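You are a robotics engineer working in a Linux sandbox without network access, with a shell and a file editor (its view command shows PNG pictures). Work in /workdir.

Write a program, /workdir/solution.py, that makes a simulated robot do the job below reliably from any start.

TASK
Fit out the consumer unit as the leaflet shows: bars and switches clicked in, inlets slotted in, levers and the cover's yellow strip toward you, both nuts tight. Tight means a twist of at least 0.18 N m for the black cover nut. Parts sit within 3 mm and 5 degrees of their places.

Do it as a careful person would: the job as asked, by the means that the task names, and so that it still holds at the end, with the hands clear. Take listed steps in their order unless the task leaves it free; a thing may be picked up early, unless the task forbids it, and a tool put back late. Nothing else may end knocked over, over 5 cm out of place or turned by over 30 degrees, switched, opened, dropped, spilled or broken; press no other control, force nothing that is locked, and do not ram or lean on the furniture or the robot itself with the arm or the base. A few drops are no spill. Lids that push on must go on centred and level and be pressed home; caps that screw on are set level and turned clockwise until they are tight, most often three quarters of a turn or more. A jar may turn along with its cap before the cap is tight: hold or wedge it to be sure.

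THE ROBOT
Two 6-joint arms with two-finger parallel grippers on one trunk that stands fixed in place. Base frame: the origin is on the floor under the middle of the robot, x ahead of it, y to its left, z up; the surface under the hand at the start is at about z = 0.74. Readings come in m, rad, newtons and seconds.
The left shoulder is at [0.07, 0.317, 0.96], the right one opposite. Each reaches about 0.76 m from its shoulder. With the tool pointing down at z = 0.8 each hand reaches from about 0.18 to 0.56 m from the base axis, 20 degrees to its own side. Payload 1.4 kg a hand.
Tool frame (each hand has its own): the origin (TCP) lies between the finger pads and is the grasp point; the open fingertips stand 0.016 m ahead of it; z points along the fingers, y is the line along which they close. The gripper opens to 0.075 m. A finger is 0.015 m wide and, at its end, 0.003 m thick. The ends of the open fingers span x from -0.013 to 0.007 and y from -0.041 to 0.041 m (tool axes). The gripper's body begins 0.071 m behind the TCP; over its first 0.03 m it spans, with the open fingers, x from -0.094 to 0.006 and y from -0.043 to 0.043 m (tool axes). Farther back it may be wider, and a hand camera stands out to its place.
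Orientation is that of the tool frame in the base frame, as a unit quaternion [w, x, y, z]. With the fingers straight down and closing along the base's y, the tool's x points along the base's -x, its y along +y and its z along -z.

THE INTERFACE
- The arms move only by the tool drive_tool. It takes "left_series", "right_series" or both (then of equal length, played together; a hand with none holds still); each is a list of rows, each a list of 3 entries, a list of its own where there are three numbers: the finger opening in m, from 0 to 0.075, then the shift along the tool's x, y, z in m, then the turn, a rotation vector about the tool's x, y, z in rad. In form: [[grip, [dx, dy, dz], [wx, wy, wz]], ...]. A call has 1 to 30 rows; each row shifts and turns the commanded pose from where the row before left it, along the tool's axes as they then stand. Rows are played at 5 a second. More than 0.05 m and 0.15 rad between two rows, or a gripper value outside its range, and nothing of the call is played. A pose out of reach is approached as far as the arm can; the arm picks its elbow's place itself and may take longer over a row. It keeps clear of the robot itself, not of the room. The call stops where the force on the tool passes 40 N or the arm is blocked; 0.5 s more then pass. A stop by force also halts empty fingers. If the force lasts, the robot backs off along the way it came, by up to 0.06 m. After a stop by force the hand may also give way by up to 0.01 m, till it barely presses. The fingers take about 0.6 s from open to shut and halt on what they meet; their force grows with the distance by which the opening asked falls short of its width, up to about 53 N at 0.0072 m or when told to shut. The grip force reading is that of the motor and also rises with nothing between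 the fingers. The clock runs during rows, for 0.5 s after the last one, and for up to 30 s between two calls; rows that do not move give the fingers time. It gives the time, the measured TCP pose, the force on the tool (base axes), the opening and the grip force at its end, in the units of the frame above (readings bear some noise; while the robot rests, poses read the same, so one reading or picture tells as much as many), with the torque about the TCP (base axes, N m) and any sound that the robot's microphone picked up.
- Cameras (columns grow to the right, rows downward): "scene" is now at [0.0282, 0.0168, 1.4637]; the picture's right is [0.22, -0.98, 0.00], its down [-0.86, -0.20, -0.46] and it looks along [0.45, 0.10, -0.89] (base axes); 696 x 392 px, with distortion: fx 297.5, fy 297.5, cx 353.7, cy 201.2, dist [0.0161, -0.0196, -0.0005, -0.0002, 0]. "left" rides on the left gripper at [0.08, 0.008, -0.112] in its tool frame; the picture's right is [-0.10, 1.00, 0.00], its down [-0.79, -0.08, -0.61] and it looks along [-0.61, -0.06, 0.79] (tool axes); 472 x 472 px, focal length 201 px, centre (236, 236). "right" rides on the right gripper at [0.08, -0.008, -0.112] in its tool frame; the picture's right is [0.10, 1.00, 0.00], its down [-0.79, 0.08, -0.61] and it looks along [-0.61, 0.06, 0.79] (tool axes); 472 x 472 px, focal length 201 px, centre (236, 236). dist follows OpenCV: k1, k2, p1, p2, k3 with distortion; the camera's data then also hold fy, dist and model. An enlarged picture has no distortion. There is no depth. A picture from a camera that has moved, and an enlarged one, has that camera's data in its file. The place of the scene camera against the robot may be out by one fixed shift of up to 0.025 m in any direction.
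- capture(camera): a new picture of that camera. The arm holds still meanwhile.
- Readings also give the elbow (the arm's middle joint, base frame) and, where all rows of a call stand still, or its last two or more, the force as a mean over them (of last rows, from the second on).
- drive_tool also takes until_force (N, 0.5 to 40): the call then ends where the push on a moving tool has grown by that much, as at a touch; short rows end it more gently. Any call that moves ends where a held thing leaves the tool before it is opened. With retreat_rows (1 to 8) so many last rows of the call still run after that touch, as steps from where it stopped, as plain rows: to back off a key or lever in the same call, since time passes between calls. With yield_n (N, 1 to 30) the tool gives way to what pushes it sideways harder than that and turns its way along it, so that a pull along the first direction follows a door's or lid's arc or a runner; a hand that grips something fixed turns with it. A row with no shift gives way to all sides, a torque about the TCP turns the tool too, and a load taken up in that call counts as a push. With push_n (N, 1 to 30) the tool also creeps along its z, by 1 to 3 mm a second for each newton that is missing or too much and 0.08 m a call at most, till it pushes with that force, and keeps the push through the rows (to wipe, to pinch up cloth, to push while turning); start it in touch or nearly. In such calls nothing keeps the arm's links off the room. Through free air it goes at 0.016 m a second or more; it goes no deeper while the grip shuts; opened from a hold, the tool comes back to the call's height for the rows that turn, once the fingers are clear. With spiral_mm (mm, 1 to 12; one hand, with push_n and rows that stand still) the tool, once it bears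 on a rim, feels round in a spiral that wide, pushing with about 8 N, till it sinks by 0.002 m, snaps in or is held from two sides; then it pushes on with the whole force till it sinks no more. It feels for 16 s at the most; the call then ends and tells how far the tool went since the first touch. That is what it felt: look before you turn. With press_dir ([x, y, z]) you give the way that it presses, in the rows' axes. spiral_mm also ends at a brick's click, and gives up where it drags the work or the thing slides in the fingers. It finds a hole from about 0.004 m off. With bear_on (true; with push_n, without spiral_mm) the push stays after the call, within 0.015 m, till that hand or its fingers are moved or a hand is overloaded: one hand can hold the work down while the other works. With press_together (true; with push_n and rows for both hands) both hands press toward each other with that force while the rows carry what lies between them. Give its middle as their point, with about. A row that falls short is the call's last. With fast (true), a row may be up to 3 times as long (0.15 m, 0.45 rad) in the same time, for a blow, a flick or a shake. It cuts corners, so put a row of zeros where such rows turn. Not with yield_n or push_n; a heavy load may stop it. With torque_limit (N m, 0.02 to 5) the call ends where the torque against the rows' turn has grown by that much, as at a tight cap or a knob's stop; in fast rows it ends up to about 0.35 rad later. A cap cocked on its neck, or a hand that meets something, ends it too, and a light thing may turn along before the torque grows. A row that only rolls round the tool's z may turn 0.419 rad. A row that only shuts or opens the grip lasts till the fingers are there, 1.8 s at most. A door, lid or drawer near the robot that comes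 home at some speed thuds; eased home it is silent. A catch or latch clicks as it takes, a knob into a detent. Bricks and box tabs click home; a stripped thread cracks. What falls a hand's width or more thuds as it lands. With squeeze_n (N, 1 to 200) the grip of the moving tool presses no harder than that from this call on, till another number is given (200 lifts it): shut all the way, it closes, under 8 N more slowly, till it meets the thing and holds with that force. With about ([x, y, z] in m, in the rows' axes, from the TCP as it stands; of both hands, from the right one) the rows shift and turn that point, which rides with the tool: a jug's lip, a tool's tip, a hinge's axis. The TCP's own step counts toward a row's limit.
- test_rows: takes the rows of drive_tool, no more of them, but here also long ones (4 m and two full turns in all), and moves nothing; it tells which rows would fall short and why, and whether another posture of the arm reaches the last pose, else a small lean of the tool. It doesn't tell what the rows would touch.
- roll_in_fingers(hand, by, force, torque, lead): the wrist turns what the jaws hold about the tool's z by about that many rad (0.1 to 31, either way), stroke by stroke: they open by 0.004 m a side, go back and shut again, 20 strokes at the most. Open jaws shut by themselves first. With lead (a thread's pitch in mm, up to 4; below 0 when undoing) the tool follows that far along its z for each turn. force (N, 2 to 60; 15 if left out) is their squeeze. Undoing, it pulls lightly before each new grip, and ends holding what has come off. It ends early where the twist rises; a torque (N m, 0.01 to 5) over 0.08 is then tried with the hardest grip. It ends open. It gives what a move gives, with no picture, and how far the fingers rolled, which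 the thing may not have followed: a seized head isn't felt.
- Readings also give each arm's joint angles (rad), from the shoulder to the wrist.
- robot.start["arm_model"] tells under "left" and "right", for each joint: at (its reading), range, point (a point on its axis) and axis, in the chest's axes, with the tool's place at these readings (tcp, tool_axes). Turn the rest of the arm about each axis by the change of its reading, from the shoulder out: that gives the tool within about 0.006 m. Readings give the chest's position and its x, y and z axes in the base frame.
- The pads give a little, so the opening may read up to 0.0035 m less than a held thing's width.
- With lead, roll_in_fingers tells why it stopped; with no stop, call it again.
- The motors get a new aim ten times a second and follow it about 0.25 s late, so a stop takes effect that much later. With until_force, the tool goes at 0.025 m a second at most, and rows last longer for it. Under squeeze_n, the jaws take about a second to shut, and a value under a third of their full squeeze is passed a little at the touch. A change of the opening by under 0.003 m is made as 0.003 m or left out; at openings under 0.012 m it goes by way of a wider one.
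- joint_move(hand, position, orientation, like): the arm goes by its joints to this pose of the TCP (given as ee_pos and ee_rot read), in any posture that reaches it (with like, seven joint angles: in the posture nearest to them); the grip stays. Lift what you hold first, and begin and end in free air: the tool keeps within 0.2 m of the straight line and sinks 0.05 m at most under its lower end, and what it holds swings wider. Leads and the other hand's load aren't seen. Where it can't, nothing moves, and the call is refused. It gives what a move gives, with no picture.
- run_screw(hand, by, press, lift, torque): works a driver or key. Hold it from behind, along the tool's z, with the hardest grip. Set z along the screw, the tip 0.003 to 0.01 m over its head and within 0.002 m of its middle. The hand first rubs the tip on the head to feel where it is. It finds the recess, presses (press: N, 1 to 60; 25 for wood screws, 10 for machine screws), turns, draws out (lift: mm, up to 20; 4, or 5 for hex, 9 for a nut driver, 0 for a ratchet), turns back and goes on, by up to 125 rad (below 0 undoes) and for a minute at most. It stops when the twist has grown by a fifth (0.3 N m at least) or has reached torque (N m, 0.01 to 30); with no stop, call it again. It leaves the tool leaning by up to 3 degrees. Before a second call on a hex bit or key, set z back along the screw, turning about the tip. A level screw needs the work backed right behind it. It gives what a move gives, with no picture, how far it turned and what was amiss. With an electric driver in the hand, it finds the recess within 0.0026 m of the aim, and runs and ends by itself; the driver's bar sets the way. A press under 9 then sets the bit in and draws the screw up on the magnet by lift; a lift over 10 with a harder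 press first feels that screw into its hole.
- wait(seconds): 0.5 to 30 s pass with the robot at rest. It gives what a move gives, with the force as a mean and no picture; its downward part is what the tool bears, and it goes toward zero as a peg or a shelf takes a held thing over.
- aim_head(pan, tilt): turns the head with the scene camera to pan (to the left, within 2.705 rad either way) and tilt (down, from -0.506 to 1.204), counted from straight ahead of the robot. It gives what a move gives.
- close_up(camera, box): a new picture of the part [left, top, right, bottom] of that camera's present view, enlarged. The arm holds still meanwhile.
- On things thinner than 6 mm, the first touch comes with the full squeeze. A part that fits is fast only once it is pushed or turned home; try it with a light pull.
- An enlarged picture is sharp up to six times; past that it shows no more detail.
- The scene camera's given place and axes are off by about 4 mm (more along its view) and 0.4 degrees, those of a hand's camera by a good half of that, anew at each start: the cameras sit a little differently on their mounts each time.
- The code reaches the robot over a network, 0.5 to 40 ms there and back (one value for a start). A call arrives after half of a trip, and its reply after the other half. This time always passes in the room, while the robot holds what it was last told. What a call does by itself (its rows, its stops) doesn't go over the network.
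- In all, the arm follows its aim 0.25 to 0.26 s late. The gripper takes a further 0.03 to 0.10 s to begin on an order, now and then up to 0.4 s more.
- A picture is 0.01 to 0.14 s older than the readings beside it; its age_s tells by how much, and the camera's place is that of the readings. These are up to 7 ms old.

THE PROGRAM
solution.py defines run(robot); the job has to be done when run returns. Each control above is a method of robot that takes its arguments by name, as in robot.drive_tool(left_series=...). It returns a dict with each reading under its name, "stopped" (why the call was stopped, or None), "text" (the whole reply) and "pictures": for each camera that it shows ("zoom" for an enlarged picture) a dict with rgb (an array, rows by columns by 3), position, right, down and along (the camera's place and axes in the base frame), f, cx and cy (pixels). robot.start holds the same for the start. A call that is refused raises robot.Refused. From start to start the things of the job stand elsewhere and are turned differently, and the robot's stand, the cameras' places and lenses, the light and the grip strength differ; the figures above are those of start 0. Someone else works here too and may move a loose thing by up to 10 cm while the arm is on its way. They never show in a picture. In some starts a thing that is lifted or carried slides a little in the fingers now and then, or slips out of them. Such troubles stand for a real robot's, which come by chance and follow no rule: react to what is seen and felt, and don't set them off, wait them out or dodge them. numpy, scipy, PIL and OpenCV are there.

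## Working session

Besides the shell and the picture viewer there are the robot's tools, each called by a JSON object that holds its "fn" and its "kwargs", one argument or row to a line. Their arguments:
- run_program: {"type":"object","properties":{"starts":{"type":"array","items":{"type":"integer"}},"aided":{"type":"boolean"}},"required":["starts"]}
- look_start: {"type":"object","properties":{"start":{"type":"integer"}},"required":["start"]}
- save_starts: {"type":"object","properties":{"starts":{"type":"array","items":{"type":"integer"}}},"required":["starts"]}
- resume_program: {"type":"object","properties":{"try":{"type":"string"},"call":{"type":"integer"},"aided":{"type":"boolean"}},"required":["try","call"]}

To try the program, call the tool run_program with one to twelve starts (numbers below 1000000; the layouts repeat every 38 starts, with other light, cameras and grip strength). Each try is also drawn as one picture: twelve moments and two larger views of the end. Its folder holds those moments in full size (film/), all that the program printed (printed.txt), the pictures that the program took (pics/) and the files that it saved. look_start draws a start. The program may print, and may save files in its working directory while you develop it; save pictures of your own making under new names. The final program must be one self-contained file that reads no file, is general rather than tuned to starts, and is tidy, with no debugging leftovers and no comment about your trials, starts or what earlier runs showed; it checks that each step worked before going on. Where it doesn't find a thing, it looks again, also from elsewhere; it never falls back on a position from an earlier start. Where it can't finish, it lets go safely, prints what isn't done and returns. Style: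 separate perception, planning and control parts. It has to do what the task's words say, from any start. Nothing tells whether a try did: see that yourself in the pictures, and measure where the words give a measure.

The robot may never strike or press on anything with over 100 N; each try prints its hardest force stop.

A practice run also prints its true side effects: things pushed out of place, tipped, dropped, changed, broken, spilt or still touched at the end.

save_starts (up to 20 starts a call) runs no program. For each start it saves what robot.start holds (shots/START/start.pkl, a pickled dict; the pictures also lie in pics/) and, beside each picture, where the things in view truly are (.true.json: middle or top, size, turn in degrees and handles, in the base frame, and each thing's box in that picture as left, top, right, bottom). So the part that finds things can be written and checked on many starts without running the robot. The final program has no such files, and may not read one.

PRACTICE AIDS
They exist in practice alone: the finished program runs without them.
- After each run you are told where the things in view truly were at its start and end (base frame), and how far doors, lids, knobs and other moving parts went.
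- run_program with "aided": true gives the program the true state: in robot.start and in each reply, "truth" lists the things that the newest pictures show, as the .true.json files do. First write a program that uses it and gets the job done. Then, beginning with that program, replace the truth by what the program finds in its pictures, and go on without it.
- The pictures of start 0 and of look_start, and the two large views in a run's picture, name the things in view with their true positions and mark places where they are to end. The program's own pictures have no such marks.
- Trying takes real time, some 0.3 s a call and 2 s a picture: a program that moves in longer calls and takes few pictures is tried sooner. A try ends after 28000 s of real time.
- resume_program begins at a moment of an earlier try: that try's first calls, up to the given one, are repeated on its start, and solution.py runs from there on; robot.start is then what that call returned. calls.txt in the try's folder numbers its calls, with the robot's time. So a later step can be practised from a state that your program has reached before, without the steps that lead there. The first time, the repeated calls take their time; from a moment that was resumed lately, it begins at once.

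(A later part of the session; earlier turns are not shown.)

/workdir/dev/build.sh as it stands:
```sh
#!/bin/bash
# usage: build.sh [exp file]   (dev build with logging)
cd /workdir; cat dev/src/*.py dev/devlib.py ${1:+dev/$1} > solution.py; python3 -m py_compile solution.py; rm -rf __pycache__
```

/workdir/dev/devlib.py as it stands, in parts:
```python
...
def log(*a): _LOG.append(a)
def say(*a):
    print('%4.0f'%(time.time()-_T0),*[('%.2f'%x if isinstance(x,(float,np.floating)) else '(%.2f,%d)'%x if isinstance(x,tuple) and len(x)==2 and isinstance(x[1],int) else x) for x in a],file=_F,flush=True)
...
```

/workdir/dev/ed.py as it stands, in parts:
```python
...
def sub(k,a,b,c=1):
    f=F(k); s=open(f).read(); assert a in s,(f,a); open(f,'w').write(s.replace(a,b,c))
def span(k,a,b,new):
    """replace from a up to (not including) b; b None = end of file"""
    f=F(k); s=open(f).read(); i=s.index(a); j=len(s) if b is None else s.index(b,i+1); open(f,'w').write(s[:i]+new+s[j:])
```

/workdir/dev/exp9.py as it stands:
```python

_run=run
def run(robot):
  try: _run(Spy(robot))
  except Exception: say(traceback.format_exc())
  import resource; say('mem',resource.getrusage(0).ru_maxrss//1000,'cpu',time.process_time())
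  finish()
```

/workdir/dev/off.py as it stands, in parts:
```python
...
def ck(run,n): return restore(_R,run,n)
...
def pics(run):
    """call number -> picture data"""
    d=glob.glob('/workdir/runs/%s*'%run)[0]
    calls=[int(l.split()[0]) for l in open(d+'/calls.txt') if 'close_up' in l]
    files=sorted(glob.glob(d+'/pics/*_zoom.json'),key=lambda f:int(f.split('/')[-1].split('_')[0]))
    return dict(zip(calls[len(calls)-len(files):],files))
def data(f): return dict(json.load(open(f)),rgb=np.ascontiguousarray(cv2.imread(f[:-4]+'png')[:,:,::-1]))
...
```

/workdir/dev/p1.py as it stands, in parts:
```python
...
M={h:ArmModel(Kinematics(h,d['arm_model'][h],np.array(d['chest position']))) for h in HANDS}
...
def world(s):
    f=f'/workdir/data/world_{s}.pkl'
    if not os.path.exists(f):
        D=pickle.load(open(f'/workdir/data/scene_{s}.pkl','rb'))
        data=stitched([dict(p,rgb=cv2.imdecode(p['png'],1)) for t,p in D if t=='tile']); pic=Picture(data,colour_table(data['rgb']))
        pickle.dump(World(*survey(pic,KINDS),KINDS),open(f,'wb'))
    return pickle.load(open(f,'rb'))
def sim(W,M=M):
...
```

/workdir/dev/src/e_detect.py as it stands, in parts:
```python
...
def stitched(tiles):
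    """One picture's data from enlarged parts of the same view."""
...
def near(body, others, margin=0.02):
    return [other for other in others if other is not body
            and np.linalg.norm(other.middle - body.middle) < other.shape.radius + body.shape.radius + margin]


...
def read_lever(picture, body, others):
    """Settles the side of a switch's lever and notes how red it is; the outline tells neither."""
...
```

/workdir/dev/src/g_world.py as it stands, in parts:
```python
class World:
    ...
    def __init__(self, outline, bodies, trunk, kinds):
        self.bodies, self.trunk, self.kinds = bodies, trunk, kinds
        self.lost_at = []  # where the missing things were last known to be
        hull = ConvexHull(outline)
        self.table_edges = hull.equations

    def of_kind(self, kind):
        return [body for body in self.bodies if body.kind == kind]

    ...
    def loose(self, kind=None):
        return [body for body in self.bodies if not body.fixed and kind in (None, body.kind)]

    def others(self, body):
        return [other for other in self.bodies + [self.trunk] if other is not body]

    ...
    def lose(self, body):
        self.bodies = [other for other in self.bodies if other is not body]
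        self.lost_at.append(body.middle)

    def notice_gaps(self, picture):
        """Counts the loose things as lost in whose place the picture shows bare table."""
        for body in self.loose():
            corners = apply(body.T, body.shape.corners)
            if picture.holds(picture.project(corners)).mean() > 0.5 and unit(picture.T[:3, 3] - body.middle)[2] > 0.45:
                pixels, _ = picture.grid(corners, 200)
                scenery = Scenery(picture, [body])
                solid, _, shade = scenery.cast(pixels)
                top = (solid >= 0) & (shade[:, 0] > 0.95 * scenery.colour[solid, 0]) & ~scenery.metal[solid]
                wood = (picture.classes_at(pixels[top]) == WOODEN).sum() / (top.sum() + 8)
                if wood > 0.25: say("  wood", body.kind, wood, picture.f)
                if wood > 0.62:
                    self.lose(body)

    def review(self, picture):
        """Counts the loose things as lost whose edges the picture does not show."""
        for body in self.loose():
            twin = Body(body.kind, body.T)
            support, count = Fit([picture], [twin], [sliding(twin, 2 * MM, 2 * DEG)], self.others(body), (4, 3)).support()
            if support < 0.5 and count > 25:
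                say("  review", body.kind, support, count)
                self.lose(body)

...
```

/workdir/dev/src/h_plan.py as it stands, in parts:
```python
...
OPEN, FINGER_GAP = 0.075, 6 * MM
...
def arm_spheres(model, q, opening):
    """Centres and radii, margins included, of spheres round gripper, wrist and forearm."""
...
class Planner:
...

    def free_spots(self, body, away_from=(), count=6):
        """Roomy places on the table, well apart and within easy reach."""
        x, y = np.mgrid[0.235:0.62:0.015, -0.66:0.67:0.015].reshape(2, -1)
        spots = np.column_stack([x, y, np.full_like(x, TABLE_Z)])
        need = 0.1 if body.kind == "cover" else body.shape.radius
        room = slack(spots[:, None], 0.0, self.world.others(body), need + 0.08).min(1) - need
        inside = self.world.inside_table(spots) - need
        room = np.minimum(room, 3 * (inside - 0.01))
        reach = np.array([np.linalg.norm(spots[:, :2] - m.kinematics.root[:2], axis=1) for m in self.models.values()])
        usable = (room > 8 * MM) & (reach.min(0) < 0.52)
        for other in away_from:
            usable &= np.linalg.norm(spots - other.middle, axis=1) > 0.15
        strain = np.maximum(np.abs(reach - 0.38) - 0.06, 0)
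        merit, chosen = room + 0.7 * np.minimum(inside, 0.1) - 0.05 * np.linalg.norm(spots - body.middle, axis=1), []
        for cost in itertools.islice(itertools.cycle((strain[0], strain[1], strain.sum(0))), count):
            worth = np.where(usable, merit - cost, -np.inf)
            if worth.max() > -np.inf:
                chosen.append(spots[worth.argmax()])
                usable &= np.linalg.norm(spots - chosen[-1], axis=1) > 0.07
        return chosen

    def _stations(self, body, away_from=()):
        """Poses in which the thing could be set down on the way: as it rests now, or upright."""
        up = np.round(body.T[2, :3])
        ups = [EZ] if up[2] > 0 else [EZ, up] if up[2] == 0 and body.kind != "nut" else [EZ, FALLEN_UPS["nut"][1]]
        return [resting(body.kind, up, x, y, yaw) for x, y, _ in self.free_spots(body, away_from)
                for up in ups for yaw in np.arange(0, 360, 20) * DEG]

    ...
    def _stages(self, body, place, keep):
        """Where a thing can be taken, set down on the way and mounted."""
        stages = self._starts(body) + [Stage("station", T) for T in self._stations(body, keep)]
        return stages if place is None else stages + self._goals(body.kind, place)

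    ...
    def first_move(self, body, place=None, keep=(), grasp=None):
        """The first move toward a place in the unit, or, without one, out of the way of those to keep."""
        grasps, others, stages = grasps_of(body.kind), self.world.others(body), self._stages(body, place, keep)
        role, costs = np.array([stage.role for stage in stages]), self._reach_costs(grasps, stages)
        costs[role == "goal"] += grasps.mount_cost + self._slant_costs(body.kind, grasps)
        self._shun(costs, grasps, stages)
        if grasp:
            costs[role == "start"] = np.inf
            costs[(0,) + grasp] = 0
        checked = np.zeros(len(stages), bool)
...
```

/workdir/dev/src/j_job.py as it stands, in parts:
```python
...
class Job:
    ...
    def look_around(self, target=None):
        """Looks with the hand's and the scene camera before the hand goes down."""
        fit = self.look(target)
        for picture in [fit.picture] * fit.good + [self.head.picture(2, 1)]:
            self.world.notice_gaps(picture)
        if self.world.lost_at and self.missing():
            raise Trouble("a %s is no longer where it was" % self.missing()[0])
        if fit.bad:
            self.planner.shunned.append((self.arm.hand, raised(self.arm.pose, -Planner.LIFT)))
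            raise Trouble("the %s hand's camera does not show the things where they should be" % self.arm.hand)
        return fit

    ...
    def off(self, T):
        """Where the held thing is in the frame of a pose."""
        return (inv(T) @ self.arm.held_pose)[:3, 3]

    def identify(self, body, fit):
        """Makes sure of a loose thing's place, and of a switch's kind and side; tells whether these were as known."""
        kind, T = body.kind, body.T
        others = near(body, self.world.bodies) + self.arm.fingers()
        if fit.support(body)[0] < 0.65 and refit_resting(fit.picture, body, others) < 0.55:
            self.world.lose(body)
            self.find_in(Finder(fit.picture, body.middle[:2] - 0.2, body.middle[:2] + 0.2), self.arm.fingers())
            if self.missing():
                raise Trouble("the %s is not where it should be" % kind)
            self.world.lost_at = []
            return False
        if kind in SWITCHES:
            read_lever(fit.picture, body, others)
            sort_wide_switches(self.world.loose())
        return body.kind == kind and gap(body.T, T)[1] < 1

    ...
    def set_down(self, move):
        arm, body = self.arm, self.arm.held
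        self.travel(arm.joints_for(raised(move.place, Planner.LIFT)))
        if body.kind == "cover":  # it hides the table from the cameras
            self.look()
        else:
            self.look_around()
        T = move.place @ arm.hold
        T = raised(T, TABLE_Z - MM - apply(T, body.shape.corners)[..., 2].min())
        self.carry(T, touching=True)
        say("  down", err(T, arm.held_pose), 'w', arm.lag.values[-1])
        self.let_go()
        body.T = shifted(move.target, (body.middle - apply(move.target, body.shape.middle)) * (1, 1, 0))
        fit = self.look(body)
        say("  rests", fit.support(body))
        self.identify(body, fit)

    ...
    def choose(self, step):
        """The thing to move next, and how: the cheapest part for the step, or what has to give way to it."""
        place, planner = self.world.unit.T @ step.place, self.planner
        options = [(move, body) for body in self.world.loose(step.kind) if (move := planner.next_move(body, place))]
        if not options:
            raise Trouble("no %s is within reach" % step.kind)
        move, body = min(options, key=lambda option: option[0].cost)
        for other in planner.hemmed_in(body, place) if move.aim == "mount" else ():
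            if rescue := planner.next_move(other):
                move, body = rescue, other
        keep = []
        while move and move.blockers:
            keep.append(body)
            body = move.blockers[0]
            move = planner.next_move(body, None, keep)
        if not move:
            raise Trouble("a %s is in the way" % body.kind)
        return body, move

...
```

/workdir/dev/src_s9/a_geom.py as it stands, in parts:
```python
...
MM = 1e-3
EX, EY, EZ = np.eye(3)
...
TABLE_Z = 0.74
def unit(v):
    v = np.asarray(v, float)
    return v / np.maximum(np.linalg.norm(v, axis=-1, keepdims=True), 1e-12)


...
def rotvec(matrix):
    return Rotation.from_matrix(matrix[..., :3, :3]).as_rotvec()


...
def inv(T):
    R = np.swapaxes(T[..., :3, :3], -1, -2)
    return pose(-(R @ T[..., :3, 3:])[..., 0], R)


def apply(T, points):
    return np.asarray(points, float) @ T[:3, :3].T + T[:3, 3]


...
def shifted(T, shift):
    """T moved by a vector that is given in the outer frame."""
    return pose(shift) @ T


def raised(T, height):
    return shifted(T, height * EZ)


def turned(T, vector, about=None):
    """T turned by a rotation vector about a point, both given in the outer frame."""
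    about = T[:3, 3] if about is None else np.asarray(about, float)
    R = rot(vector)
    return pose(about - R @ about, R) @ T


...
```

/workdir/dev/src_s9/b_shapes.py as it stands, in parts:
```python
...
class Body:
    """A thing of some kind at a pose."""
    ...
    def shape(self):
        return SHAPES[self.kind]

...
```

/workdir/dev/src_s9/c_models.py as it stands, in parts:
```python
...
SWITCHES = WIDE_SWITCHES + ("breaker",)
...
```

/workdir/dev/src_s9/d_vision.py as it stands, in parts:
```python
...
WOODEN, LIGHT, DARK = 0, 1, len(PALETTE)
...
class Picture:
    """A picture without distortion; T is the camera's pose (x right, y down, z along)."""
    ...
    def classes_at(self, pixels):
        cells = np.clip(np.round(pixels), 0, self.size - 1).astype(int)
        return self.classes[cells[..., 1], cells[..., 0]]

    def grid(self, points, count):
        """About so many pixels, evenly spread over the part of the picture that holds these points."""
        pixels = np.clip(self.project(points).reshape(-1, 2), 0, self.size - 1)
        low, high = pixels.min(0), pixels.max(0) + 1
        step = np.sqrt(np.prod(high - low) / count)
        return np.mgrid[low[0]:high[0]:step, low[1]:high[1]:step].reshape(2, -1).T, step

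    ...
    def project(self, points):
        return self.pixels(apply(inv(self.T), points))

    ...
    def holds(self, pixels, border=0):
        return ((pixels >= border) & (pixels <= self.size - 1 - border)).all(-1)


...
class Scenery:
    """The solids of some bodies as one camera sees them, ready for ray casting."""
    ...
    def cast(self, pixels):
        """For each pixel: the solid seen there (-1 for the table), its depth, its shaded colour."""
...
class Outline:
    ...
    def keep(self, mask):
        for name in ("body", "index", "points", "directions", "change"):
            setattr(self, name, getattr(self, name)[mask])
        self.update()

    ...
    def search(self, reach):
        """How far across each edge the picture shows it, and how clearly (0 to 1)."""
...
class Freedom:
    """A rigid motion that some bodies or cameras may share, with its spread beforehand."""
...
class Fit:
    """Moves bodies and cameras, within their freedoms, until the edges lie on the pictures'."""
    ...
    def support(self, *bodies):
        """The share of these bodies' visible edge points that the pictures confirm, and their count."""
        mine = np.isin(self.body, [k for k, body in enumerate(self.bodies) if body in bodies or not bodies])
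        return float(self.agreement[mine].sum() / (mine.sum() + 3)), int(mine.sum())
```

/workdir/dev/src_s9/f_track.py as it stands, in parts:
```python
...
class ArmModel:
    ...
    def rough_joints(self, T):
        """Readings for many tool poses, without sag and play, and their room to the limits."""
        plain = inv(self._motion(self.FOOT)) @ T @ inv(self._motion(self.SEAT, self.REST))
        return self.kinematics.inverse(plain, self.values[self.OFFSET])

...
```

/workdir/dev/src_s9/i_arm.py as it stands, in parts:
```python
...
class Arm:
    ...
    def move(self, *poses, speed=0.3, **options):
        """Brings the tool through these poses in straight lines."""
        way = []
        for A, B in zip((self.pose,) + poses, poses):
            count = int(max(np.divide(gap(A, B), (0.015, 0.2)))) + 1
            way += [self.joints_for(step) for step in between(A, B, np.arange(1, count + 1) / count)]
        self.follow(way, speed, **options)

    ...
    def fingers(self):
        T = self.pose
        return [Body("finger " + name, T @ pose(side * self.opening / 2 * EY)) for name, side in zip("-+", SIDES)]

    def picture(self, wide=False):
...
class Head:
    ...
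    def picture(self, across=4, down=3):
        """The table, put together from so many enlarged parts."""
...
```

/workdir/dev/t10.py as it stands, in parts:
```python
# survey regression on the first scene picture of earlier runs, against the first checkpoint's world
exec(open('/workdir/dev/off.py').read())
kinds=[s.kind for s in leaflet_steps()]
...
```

View /tmp/m.png

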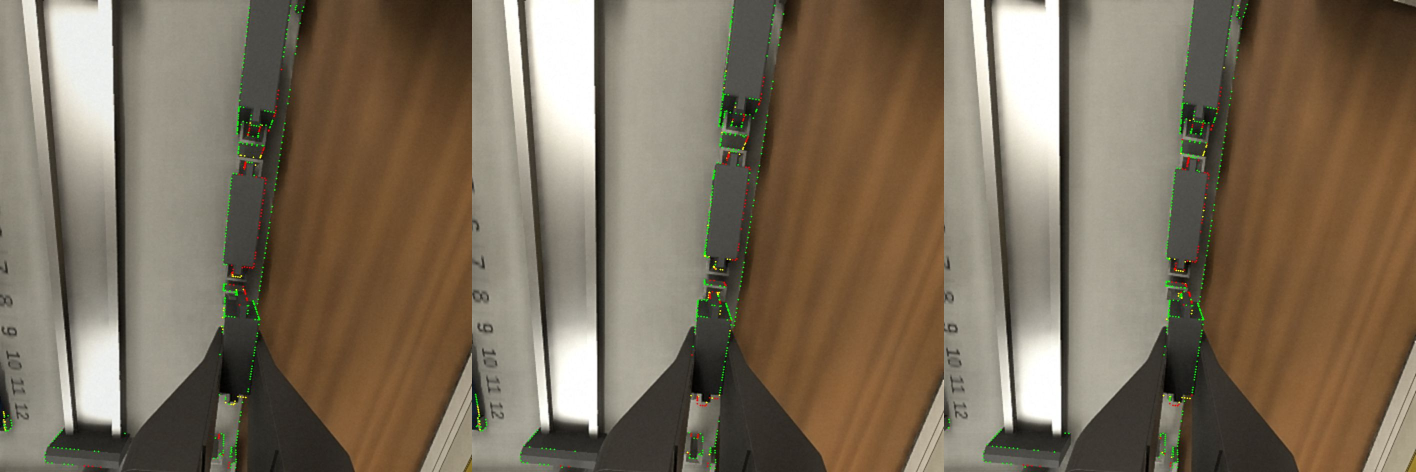

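```bash
cd /workdir/dev; cat > t11.py <<'E'
# inlet heights from the low-res scene pictures taken after part 8
exec(open('/workdir/dev/off.py').read())
import re
for d in sorted(g for a in sys.argv[1:] for g in glob.glob('/workdir/runs/%s*'%a)):
    run=d.split('/')[-1]; m=re.search(r'\(part 8\) call (\d+)',open(d+'/log.txt').read())
    if not m: continue
    n0=int(m[1]); job=ck(run+'/../'+run,n0)[0]; W=job.world; P=pics(run)
    ns=[n for n in P if n>n0 and n+1 in P and n-1 in P and n+2 not in P and n-2 not in P][:5]
    res=[]
    for n in ns:
        pic=Picture(stitched([data(P[n]),data(P[n+1])]),job.head.colours,job.head.T); row=[]
        for b in W.of_kind('inlet'):
            best=(0,0)
            for h in (0,5,10):
                t=Body('inlet',raised(b.T,h*MM)); s=Fit([pic],[t],[Freedom([t],t.middle,(0,0,2*MM))],W.others(b),(3,3)).support()[0]
                best=max(best,(s,(t.T-b.T)[2,3]/MM))
            row.append(best)
        res.append(row)
    res=np.array(res); k=res[...,0].argmax(0)
    print(run,res[k,range(4),1],res[k,range(4),0],flush=True)
E
(python3 t11.py 040 037 > /tmp/o1 &  python3 t11.py 039 041 > /tmp/o2; wait); cat /tmp/o1 /tmp/o2
```

```text
037_start121 [-0.1 -0.3 -0.4 -0.3] [0.9 0.9 0.9 0.9]
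037_start21 [-0.6 -0.0 -1.1 -1.0] [0.9 0.9 0.9 0.9]
037_start25 [-0.5  0.3 -0.3 -0.5] [0.9 0.9 1.0 0.9]
037_start26 [-0.2 -0.1  0.2 -0.3] [0.9 0.9 0.9 0.9]
037_start29 [-0.1 -0.5 -0.2 -0.7] [0.9 0.9 1.0 0.9]
037_start30 [-0.6 -0.9 -0.6 -0.4] [0.9 0.9 0.9 0.9]
037_start78 [-0.1  0.0  0.1 -0.5] [0.9 0.9 0.9 1.0]
037_start94 [-0.4 -0.0  0.1 -0.2] [1.0 0.9 0.9 0.9]
040_start116 [-0.4 -0.5 -0.2 -0.2] [0.9 0.9 0.9 0.9]
040_start170 [-0.0 -0.6 -0.4 -0.8] [0.9 0.9 0.9 0.9]
040_start60 [-1.0 -0.8  0.1 -0.4] [0.9 0.9 1.0 0.9]
040_start62 [-0.6 -0.5 -0.3 -0.5] [0.9 0.9 0.9 0.9]
040_start84 [-0.7 -0.7 -0.6 -0.5] [0.9 0.9 1.0 1.0]
040_start88 [-0.5 -0.6 -1.0 -0.8] [0.9 0.9 0.9 0.9]
040_start91 [-0.2 -0.5 -0.1 -0.0] [0.9 0.9 0.9 0.9]
039_start132 [-0.5 -0.2 -0.3 -0.1] [1.0 0.9 0.9 0.9]
039_start159 [-0.5 -0.2 -0.5 -0.5] [1.0 1.0 0.9 0.9]
039_start22 [-0.7 -1.1 -0.9 -0.7] [0.9 0.9 0.9 0.9]
039_start31 [-0.7 -0.6  0.6 -0.8] [0.9 1.0 0.9 0.9]
039_start33 [-0.8 -0.3 -0.2 -0.2] [0.9 0.9 0.9 0.9]
039_start34 [-0.6 -0.7 -0.1 -1.2] [0.9 0.9 0.9 0.9]
039_start35 [-0.5 -0.8 -0.4 -0.3] [0.9 0.9 0.9 0.9]
039_start36 [-0.4 -0.2 -0.2 -0.6] [0.8 0.9 1.0 0.9]
041_start112 [0.4 0.1 0.3 0.1] [0.8 0.9 1.0 0.9]
041_start43 [-0.0 -0.4 -0.6 -0.3] [0.9 0.9 0.9 0.9]
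041_start47 [-0.6 -1.3 -1.0 -0.7] [0.9 0.9 0.9 0.9]
041_start48 [-0.3 -0.5 -0.4 -0.9] [0.9 0.9 1.0 0.9]
041_start49 [-0.3 -0.2 -0.6 -0.9] [0.9 0.9 0.9 0.9]
041_start51 [-0.2 -0.2 -0.8 -0.6] [0.9 0.9 0.9 0.9]
041_start52 [-0.6 -1.1 -0.1 -0.5] [0.9 0.9 0.9 0.9]
```

```bash
cd /workdir/dev; python3 - <<'E'
from ed import *
sub('h','''    def free_spots(self, body, away_from=(), count=6):
        """Roomy places on the table, well apart and within easy reach."""''','''    def free_spots(self, body, waiting=(), count=6):
        """Roomy places on the table, well apart, within easy reach and clear of the moves that are waiting."""''')
sub('h','''        for other in away_from:
            usable &= np.linalg.norm(spots - other.middle, axis=1) > 0.15
''','''        for move in waiting:
            model = self.models[move.hand]
            centres, radii = arm_spheres(model, model.rough_joints(np.array([move.pick, move.place]))[0], np.full(2, OPEN))
            beside = np.linalg.norm((spots[:, None, None] - centres)[..., :2], axis=3) > radii + need + 0.02
            usable &= (beside | (centres[..., 2] - radii > TABLE_Z + 0.09)).all((1, 2))
''')
sub('h','''    def _stations(self, body, away_from=()):''','''    def _stations(self, body, waiting):''')
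sub('h','''self.free_spots(body, away_from)''','''self.free_spots(body, waiting)''')
sub('h','''self._stations(body, keep)]''','''self._stations(body, dict(keep).values())]''')
sub('h','''"""The first move toward a place in the unit, or, without one, out of the way of those to keep."""''','''"""The first move toward a place in the unit, or else out of the way; `keep` maps things to their waiting moves."""''')
sub('j','''        keep = []
        while move and move.blockers:
            keep.append(body)
''','''        keep = {}
        while move and move.blockers:
            keep[body] = move
''')
span('g','    def notice_gaps','    def review','''    def notice_gaps(self, picture, occluders):
        """Counts the loose things as lost in whose place the picture shows bare table; but only once for each place."""
        for body in self.loose():
            corners = apply(body.T, body.shape.corners)
            clear = picture.holds(picture.project(corners)).mean() > 0.5 and unit(picture.T[:3, 3] - body.middle)[2] > 0.45
            if clear and all(np.linalg.norm(place - body.middle) > 5 * MM for place in self.gaps):
                pixels, _ = picture.grid(corners, 200)
                scenery = Scenery(picture, [body] + near(body, self.bodies, 0.1) + occluders)
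                solid, _, shade = scenery.cast(pixels)
                top = (scenery.body[solid] == 0) & (shade[:, 0] > 0.95 * scenery.colour[solid, 0]) & ~scenery.metal[solid]
                wood = (picture.classes_at(pixels[top]) == WOODEN).sum() / (top.sum() + 8)
                if wood > 0.25: say("  wood", body.kind, wood, picture.f)
                if wood > 0.62:
                    self.gaps.append(body.middle)
                    self.lose(body)

''')
sub('g','''        self.lost_at = []  # where the missing things were last known to be
''','''        self.lost_at = []  # where the missing things were last known to be
        self.gaps = []  # where things have ever seemed to be gone
''')
sub('j','''            self.world.notice_gaps(picture)''','''            self.world.notice_gaps(picture, self.arm.fingers() + [self.arm.held] * bool(self.arm.held))''')
sub('j','''        others = near(body, self.world.bodies) + self.arm.fingers()
        if fit.support(body)[0] < 0.65 and''','''        others = near(body, self.world.bodies) + self.arm.fingers()
        if kind in SWITCHES and 0.35 < fit.support(body)[0] < 0.65:
            read_lever(fit.picture, body, others)
        if fit.support(body)[0] < 0.65 and''')
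sub('j','''        body.T = shifted(move.target, (body.middle - apply(move.target, body.shape.middle)) * (1, 1, 0))
''','''        settled = turned(move.target, rotvec(body.T @ inv(move.target)) * EZ)
        body.T = shifted(settled, (body.middle - apply(settled, body.shape.middle)) * (1, 1, 0))
''')
E
cat src/a_geom.py | sed -n 1,90p; cat p1.py
```

```text
"""Fits out a consumer unit with two arms: bars, inlets, switches, cover and nuts.

The file has five parts: geometry, models of the things, perception, planning, control.
Poses are 4 x 4 matrices; lengths are in metres unless a model table says millimetres.
"""
import collections
import contextlib
import copy
import functools
import itertools

import cv2
import numpy as np
from scipy.spatial import ConvexHull
from scipy.spatial.transform import Rotation

# ======================================================================================
# Geometry and arm kinematics
# ======================================================================================

DEG = np.pi / 180
MM = 1e-3
EX, EY, EZ = np.eye(3)
HANDS = ("left", "right")
TABLE_Z = 0.74


def unit(v):
    v = np.asarray(v, float)
    return v / np.maximum(np.linalg.norm(v, axis=-1, keepdims=True), 1e-12)


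def rot(vector):
    return Rotation.from_rotvec(np.array(vector, float)).as_matrix()


def rotvec(matrix):
    return Rotation.from_matrix(matrix[..., :3, :3]).as_rotvec()


def pose(position=(0, 0, 0), rotation=np.eye(3)):
    position, rotation = np.asarray(position, float), np.asarray(rotation, float)
    T = np.zeros(np.broadcast_shapes(position.shape[:-1], rotation.shape[:-2]) + (4, 4))
    T[..., :3, :3], T[..., :3, 3], T[..., 3, 3] = rotation, position, 1
    return T


def inv(T):
    R = np.swapaxes(T[..., :3, :3], -1, -2)
    return pose(-(R @ T[..., :3, 3:])[..., 0], R)


def apply(T, points):
    return np.asarray(points, float) @ T[:3, :3].T + T[:3, 3]


def apply_each(poses, points):
    return points @ np.swapaxes(poses[..., :3, :3], -1, -2) + poses[..., None, :3, 3]


def shifted(T, shift):
    """T moved by a vector that is given in the outer frame."""
    return pose(shift) @ T


def raised(T, height):
    return shifted(T, height * EZ)


def turned(T, vector, about=None):
    """T turned by a rotation vector about a point, both given in the outer frame."""
    about = T[:3, 3] if about is None else np.asarray(about, float)
    R = rot(vector)
    return pose(about - R @ about, R) @ T


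def between(A, B, fractions):
    """Poses on the straight way from A to B."""
    s = np.asarray(fractions, float)[..., None]
    turn = rotvec(B[:3, :3] @ A[:3, :3].T)
    return pose(A[:3, 3] + s * (B[:3, 3] - A[:3, 3]), rot(s * turn) @ A[:3, :3])


def gap(A, B):
    """Distance and angle between two poses."""
    return (float(np.linalg.norm(A[:3, 3] - B[:3, 3])),
            float(np.linalg.norm(rotvec(A[:3, :3] @ B[:3, :3].T))))


def wrap(angle):
exec(open('/workdir/dev/off.py').read())
d=pickle.load(open('/workdir/shots/0/start.pkl','rb'))
M={h:ArmModel(Kinematics(h,d['arm_model'][h],np.array(d['chest position']))) for h in HANDS}
STEPS=leaflet_steps(); KINDS=[s.kind for s in STEPS]
def world(s):
    f=f'/workdir/data/world_{s}.pkl'
    if not os.path.exists(f):
        D=pickle.load(open(f'/workdir/data/scene_{s}.pkl','rb'))
        data=stitched([dict(p,rgb=cv2.imdecode(p['png'],1)) for t,p in D if t=='tile']); pic=Picture(data,colour_table(data['rgb']))
        pickle.dump(World(*survey(pic,KINDS),KINDS),open(f,'wb'))
    return pickle.load(open(f,'rb'))
def sim(W,M=M):
    for m in M.values(): m.values[:2]=W.trunk.T[:2,3]
    J=Job.__new__(Job); J.world=W; J.planner=Planner(W,M); out=[]
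    for k,st in enumerate(STEPS):
        o=' %d:'%(k+1)
        for _ in range(8):
            try: b,m=J.choose(st)
            except Trouble as t:
                o+='**%s%s'%(str(t)[:30],[b.middle[:2].round(2).tolist() for b in W.loose(st.kind)])
                if W.loose(st.kind): b=max(W.loose(st.kind),key=lambda b:b.middle[0]); b.T=W.unit.T@st.place; b.fixed=True
                break
            b.T=W.unit.T@st.place if (m.aim=='mount') else m.target; b.fixed=(m.aim=='mount'); sk=round(abs(m.skew)/DEG); o+='<%d>'%sk*(sk>3)
            o+=m.hand[0].upper()+'%d'%round(np.arccos(min(1,-m.place[2,2]))/DEG)+'^%d'%round(np.arccos(min(1,m.target[2,2]))/DEG)*int(m.target[2,2]<.9999)+'x'*int(abs((inv(m.target)@m.place)[0,1])>.9 and b.kind!='nut')+'/%.1f'%m.cost if (m.aim=='mount') else (m.hand[0] if m.aim!='drag' else '~')+('(%s)'%b.kind[:2])*(b.kind!=st.kind)
            if (m.aim=='mount'): break
        out.append(o)
    return ''.join(out)
if __name__=='__main__':
  for s in map(int,sys.argv[1:]):
    W=world(s); t0=time.time(); o=sim(W); print(s,W.unit.T[:2,3]/MM,'%.0fs'%(time.time()-t0),o,flush=True)
```

```bash
cd /workdir/dev; cat > p3.py <<'E'
# offline whole-job planning from the first checkpoint of runs, with joint offsets drawn anew
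__name__='x'; exec(open('/workdir/dev/p1.py').read())
import re
seed=int(sys.argv[1])
for d in sorted(g for a in sys.argv[2:] for g in glob.glob('/workdir/runs/%s*'%a)):
    run=d.split('/')[-1]; job=ck(run+'/../'+run,min(int(f[:-4]) for f in os.listdir(d+'/ck')))[0]
    W=job.world; M={h:a.model for h,a in job.arms.items()}; r=np.random.default_rng([seed,int(run.split('start')[1])])
    for m in M.values():
        if seed: m.values[9:12]=r.uniform(-1,1,3)*(.07,.07,.05)
    class K(dict):
        first=True
        def values(s):
            if s.first: s.first=False; return []
            return dict.values(s)
    t0=time.time(); o=sim(W,K(M))
    print(run,int(run.split('start')[1])%38,'%.0fs'%(time.time()-t0),' '.join(p for p in re.split(r' (?=\d+:)',o) if p and ('*' in p or '/' not in p or '<' in p or '(' in p)),flush=True)
E
python3 p3.py 0 041_start44; (timeout 540 python3 p3.py 1 040 037 > /tmp/o1 &  timeout 540 python3 p3.py 1 039 041 > /tmp/o2; wait); cat /tmp/o1 /tmp/o2
```

```text
041_start44 6 48s 1:l(br)l(br)<11>lL5/1.2 3:<22>llR0/1.2
Still running in the background as job /tmp/bash_jobs.1000/5730aed78615 (pid 11234).
```

```bash
cat /tmp/bash_jobs.1000/5730aed78615/std*
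```

```text
041_start44 6 48s 1:l(br)l(br)<11>lL5/1.2 3:<22>llR0/1.2
037_start121 7 29s 3:<11>lR0/1.2
037_start21 21 39s 8:<11>llL15/1.4 13:l(br)<11>lR15/1.2
037_start25 25 44s 
037_start26 26 42s 
037_start29 29 41s 13:l(br)lR10/1.1
037_start30 30 33s 
037_start78 2 33s 1:<11>lL5/1.2
037_start94 18 34s 9:<11>lL36^9/3.1
040_start116 2 34s 1:<11>lL5/1.2
040_start170 18 31s 13:<11>lR27^11/3.0
040_start60 22 62s 1:l(br)llL0/1.2
040_start62 24 82s 
039_start132 18 34s 9:~<11>lL36^9/3.1
039_start159 7 29s 3:<11>lR0/1.2
039_start22 22 51s 1:l(br)llL0/1.2 2:<11>lL5/1.2 3:<11>llL15/1.4
039_start31 31 30s 
039_start33 33 28s 
039_start34 34 33s 
039_start35 35 48s 
039_start36 36 49s 13:<11>rrR10/1.1
041_start112 36 47s 13:<22>rR35/2.0
041_start43 5 59s 
041_start44 6 61s 1:l(br)<11>llL5/1.2
041_start47 9 40s 7:<11>R25x/2.9
```

```bash
cd /workdir/dev; ./build.sh exp9.py
```

```text
(no output)
```

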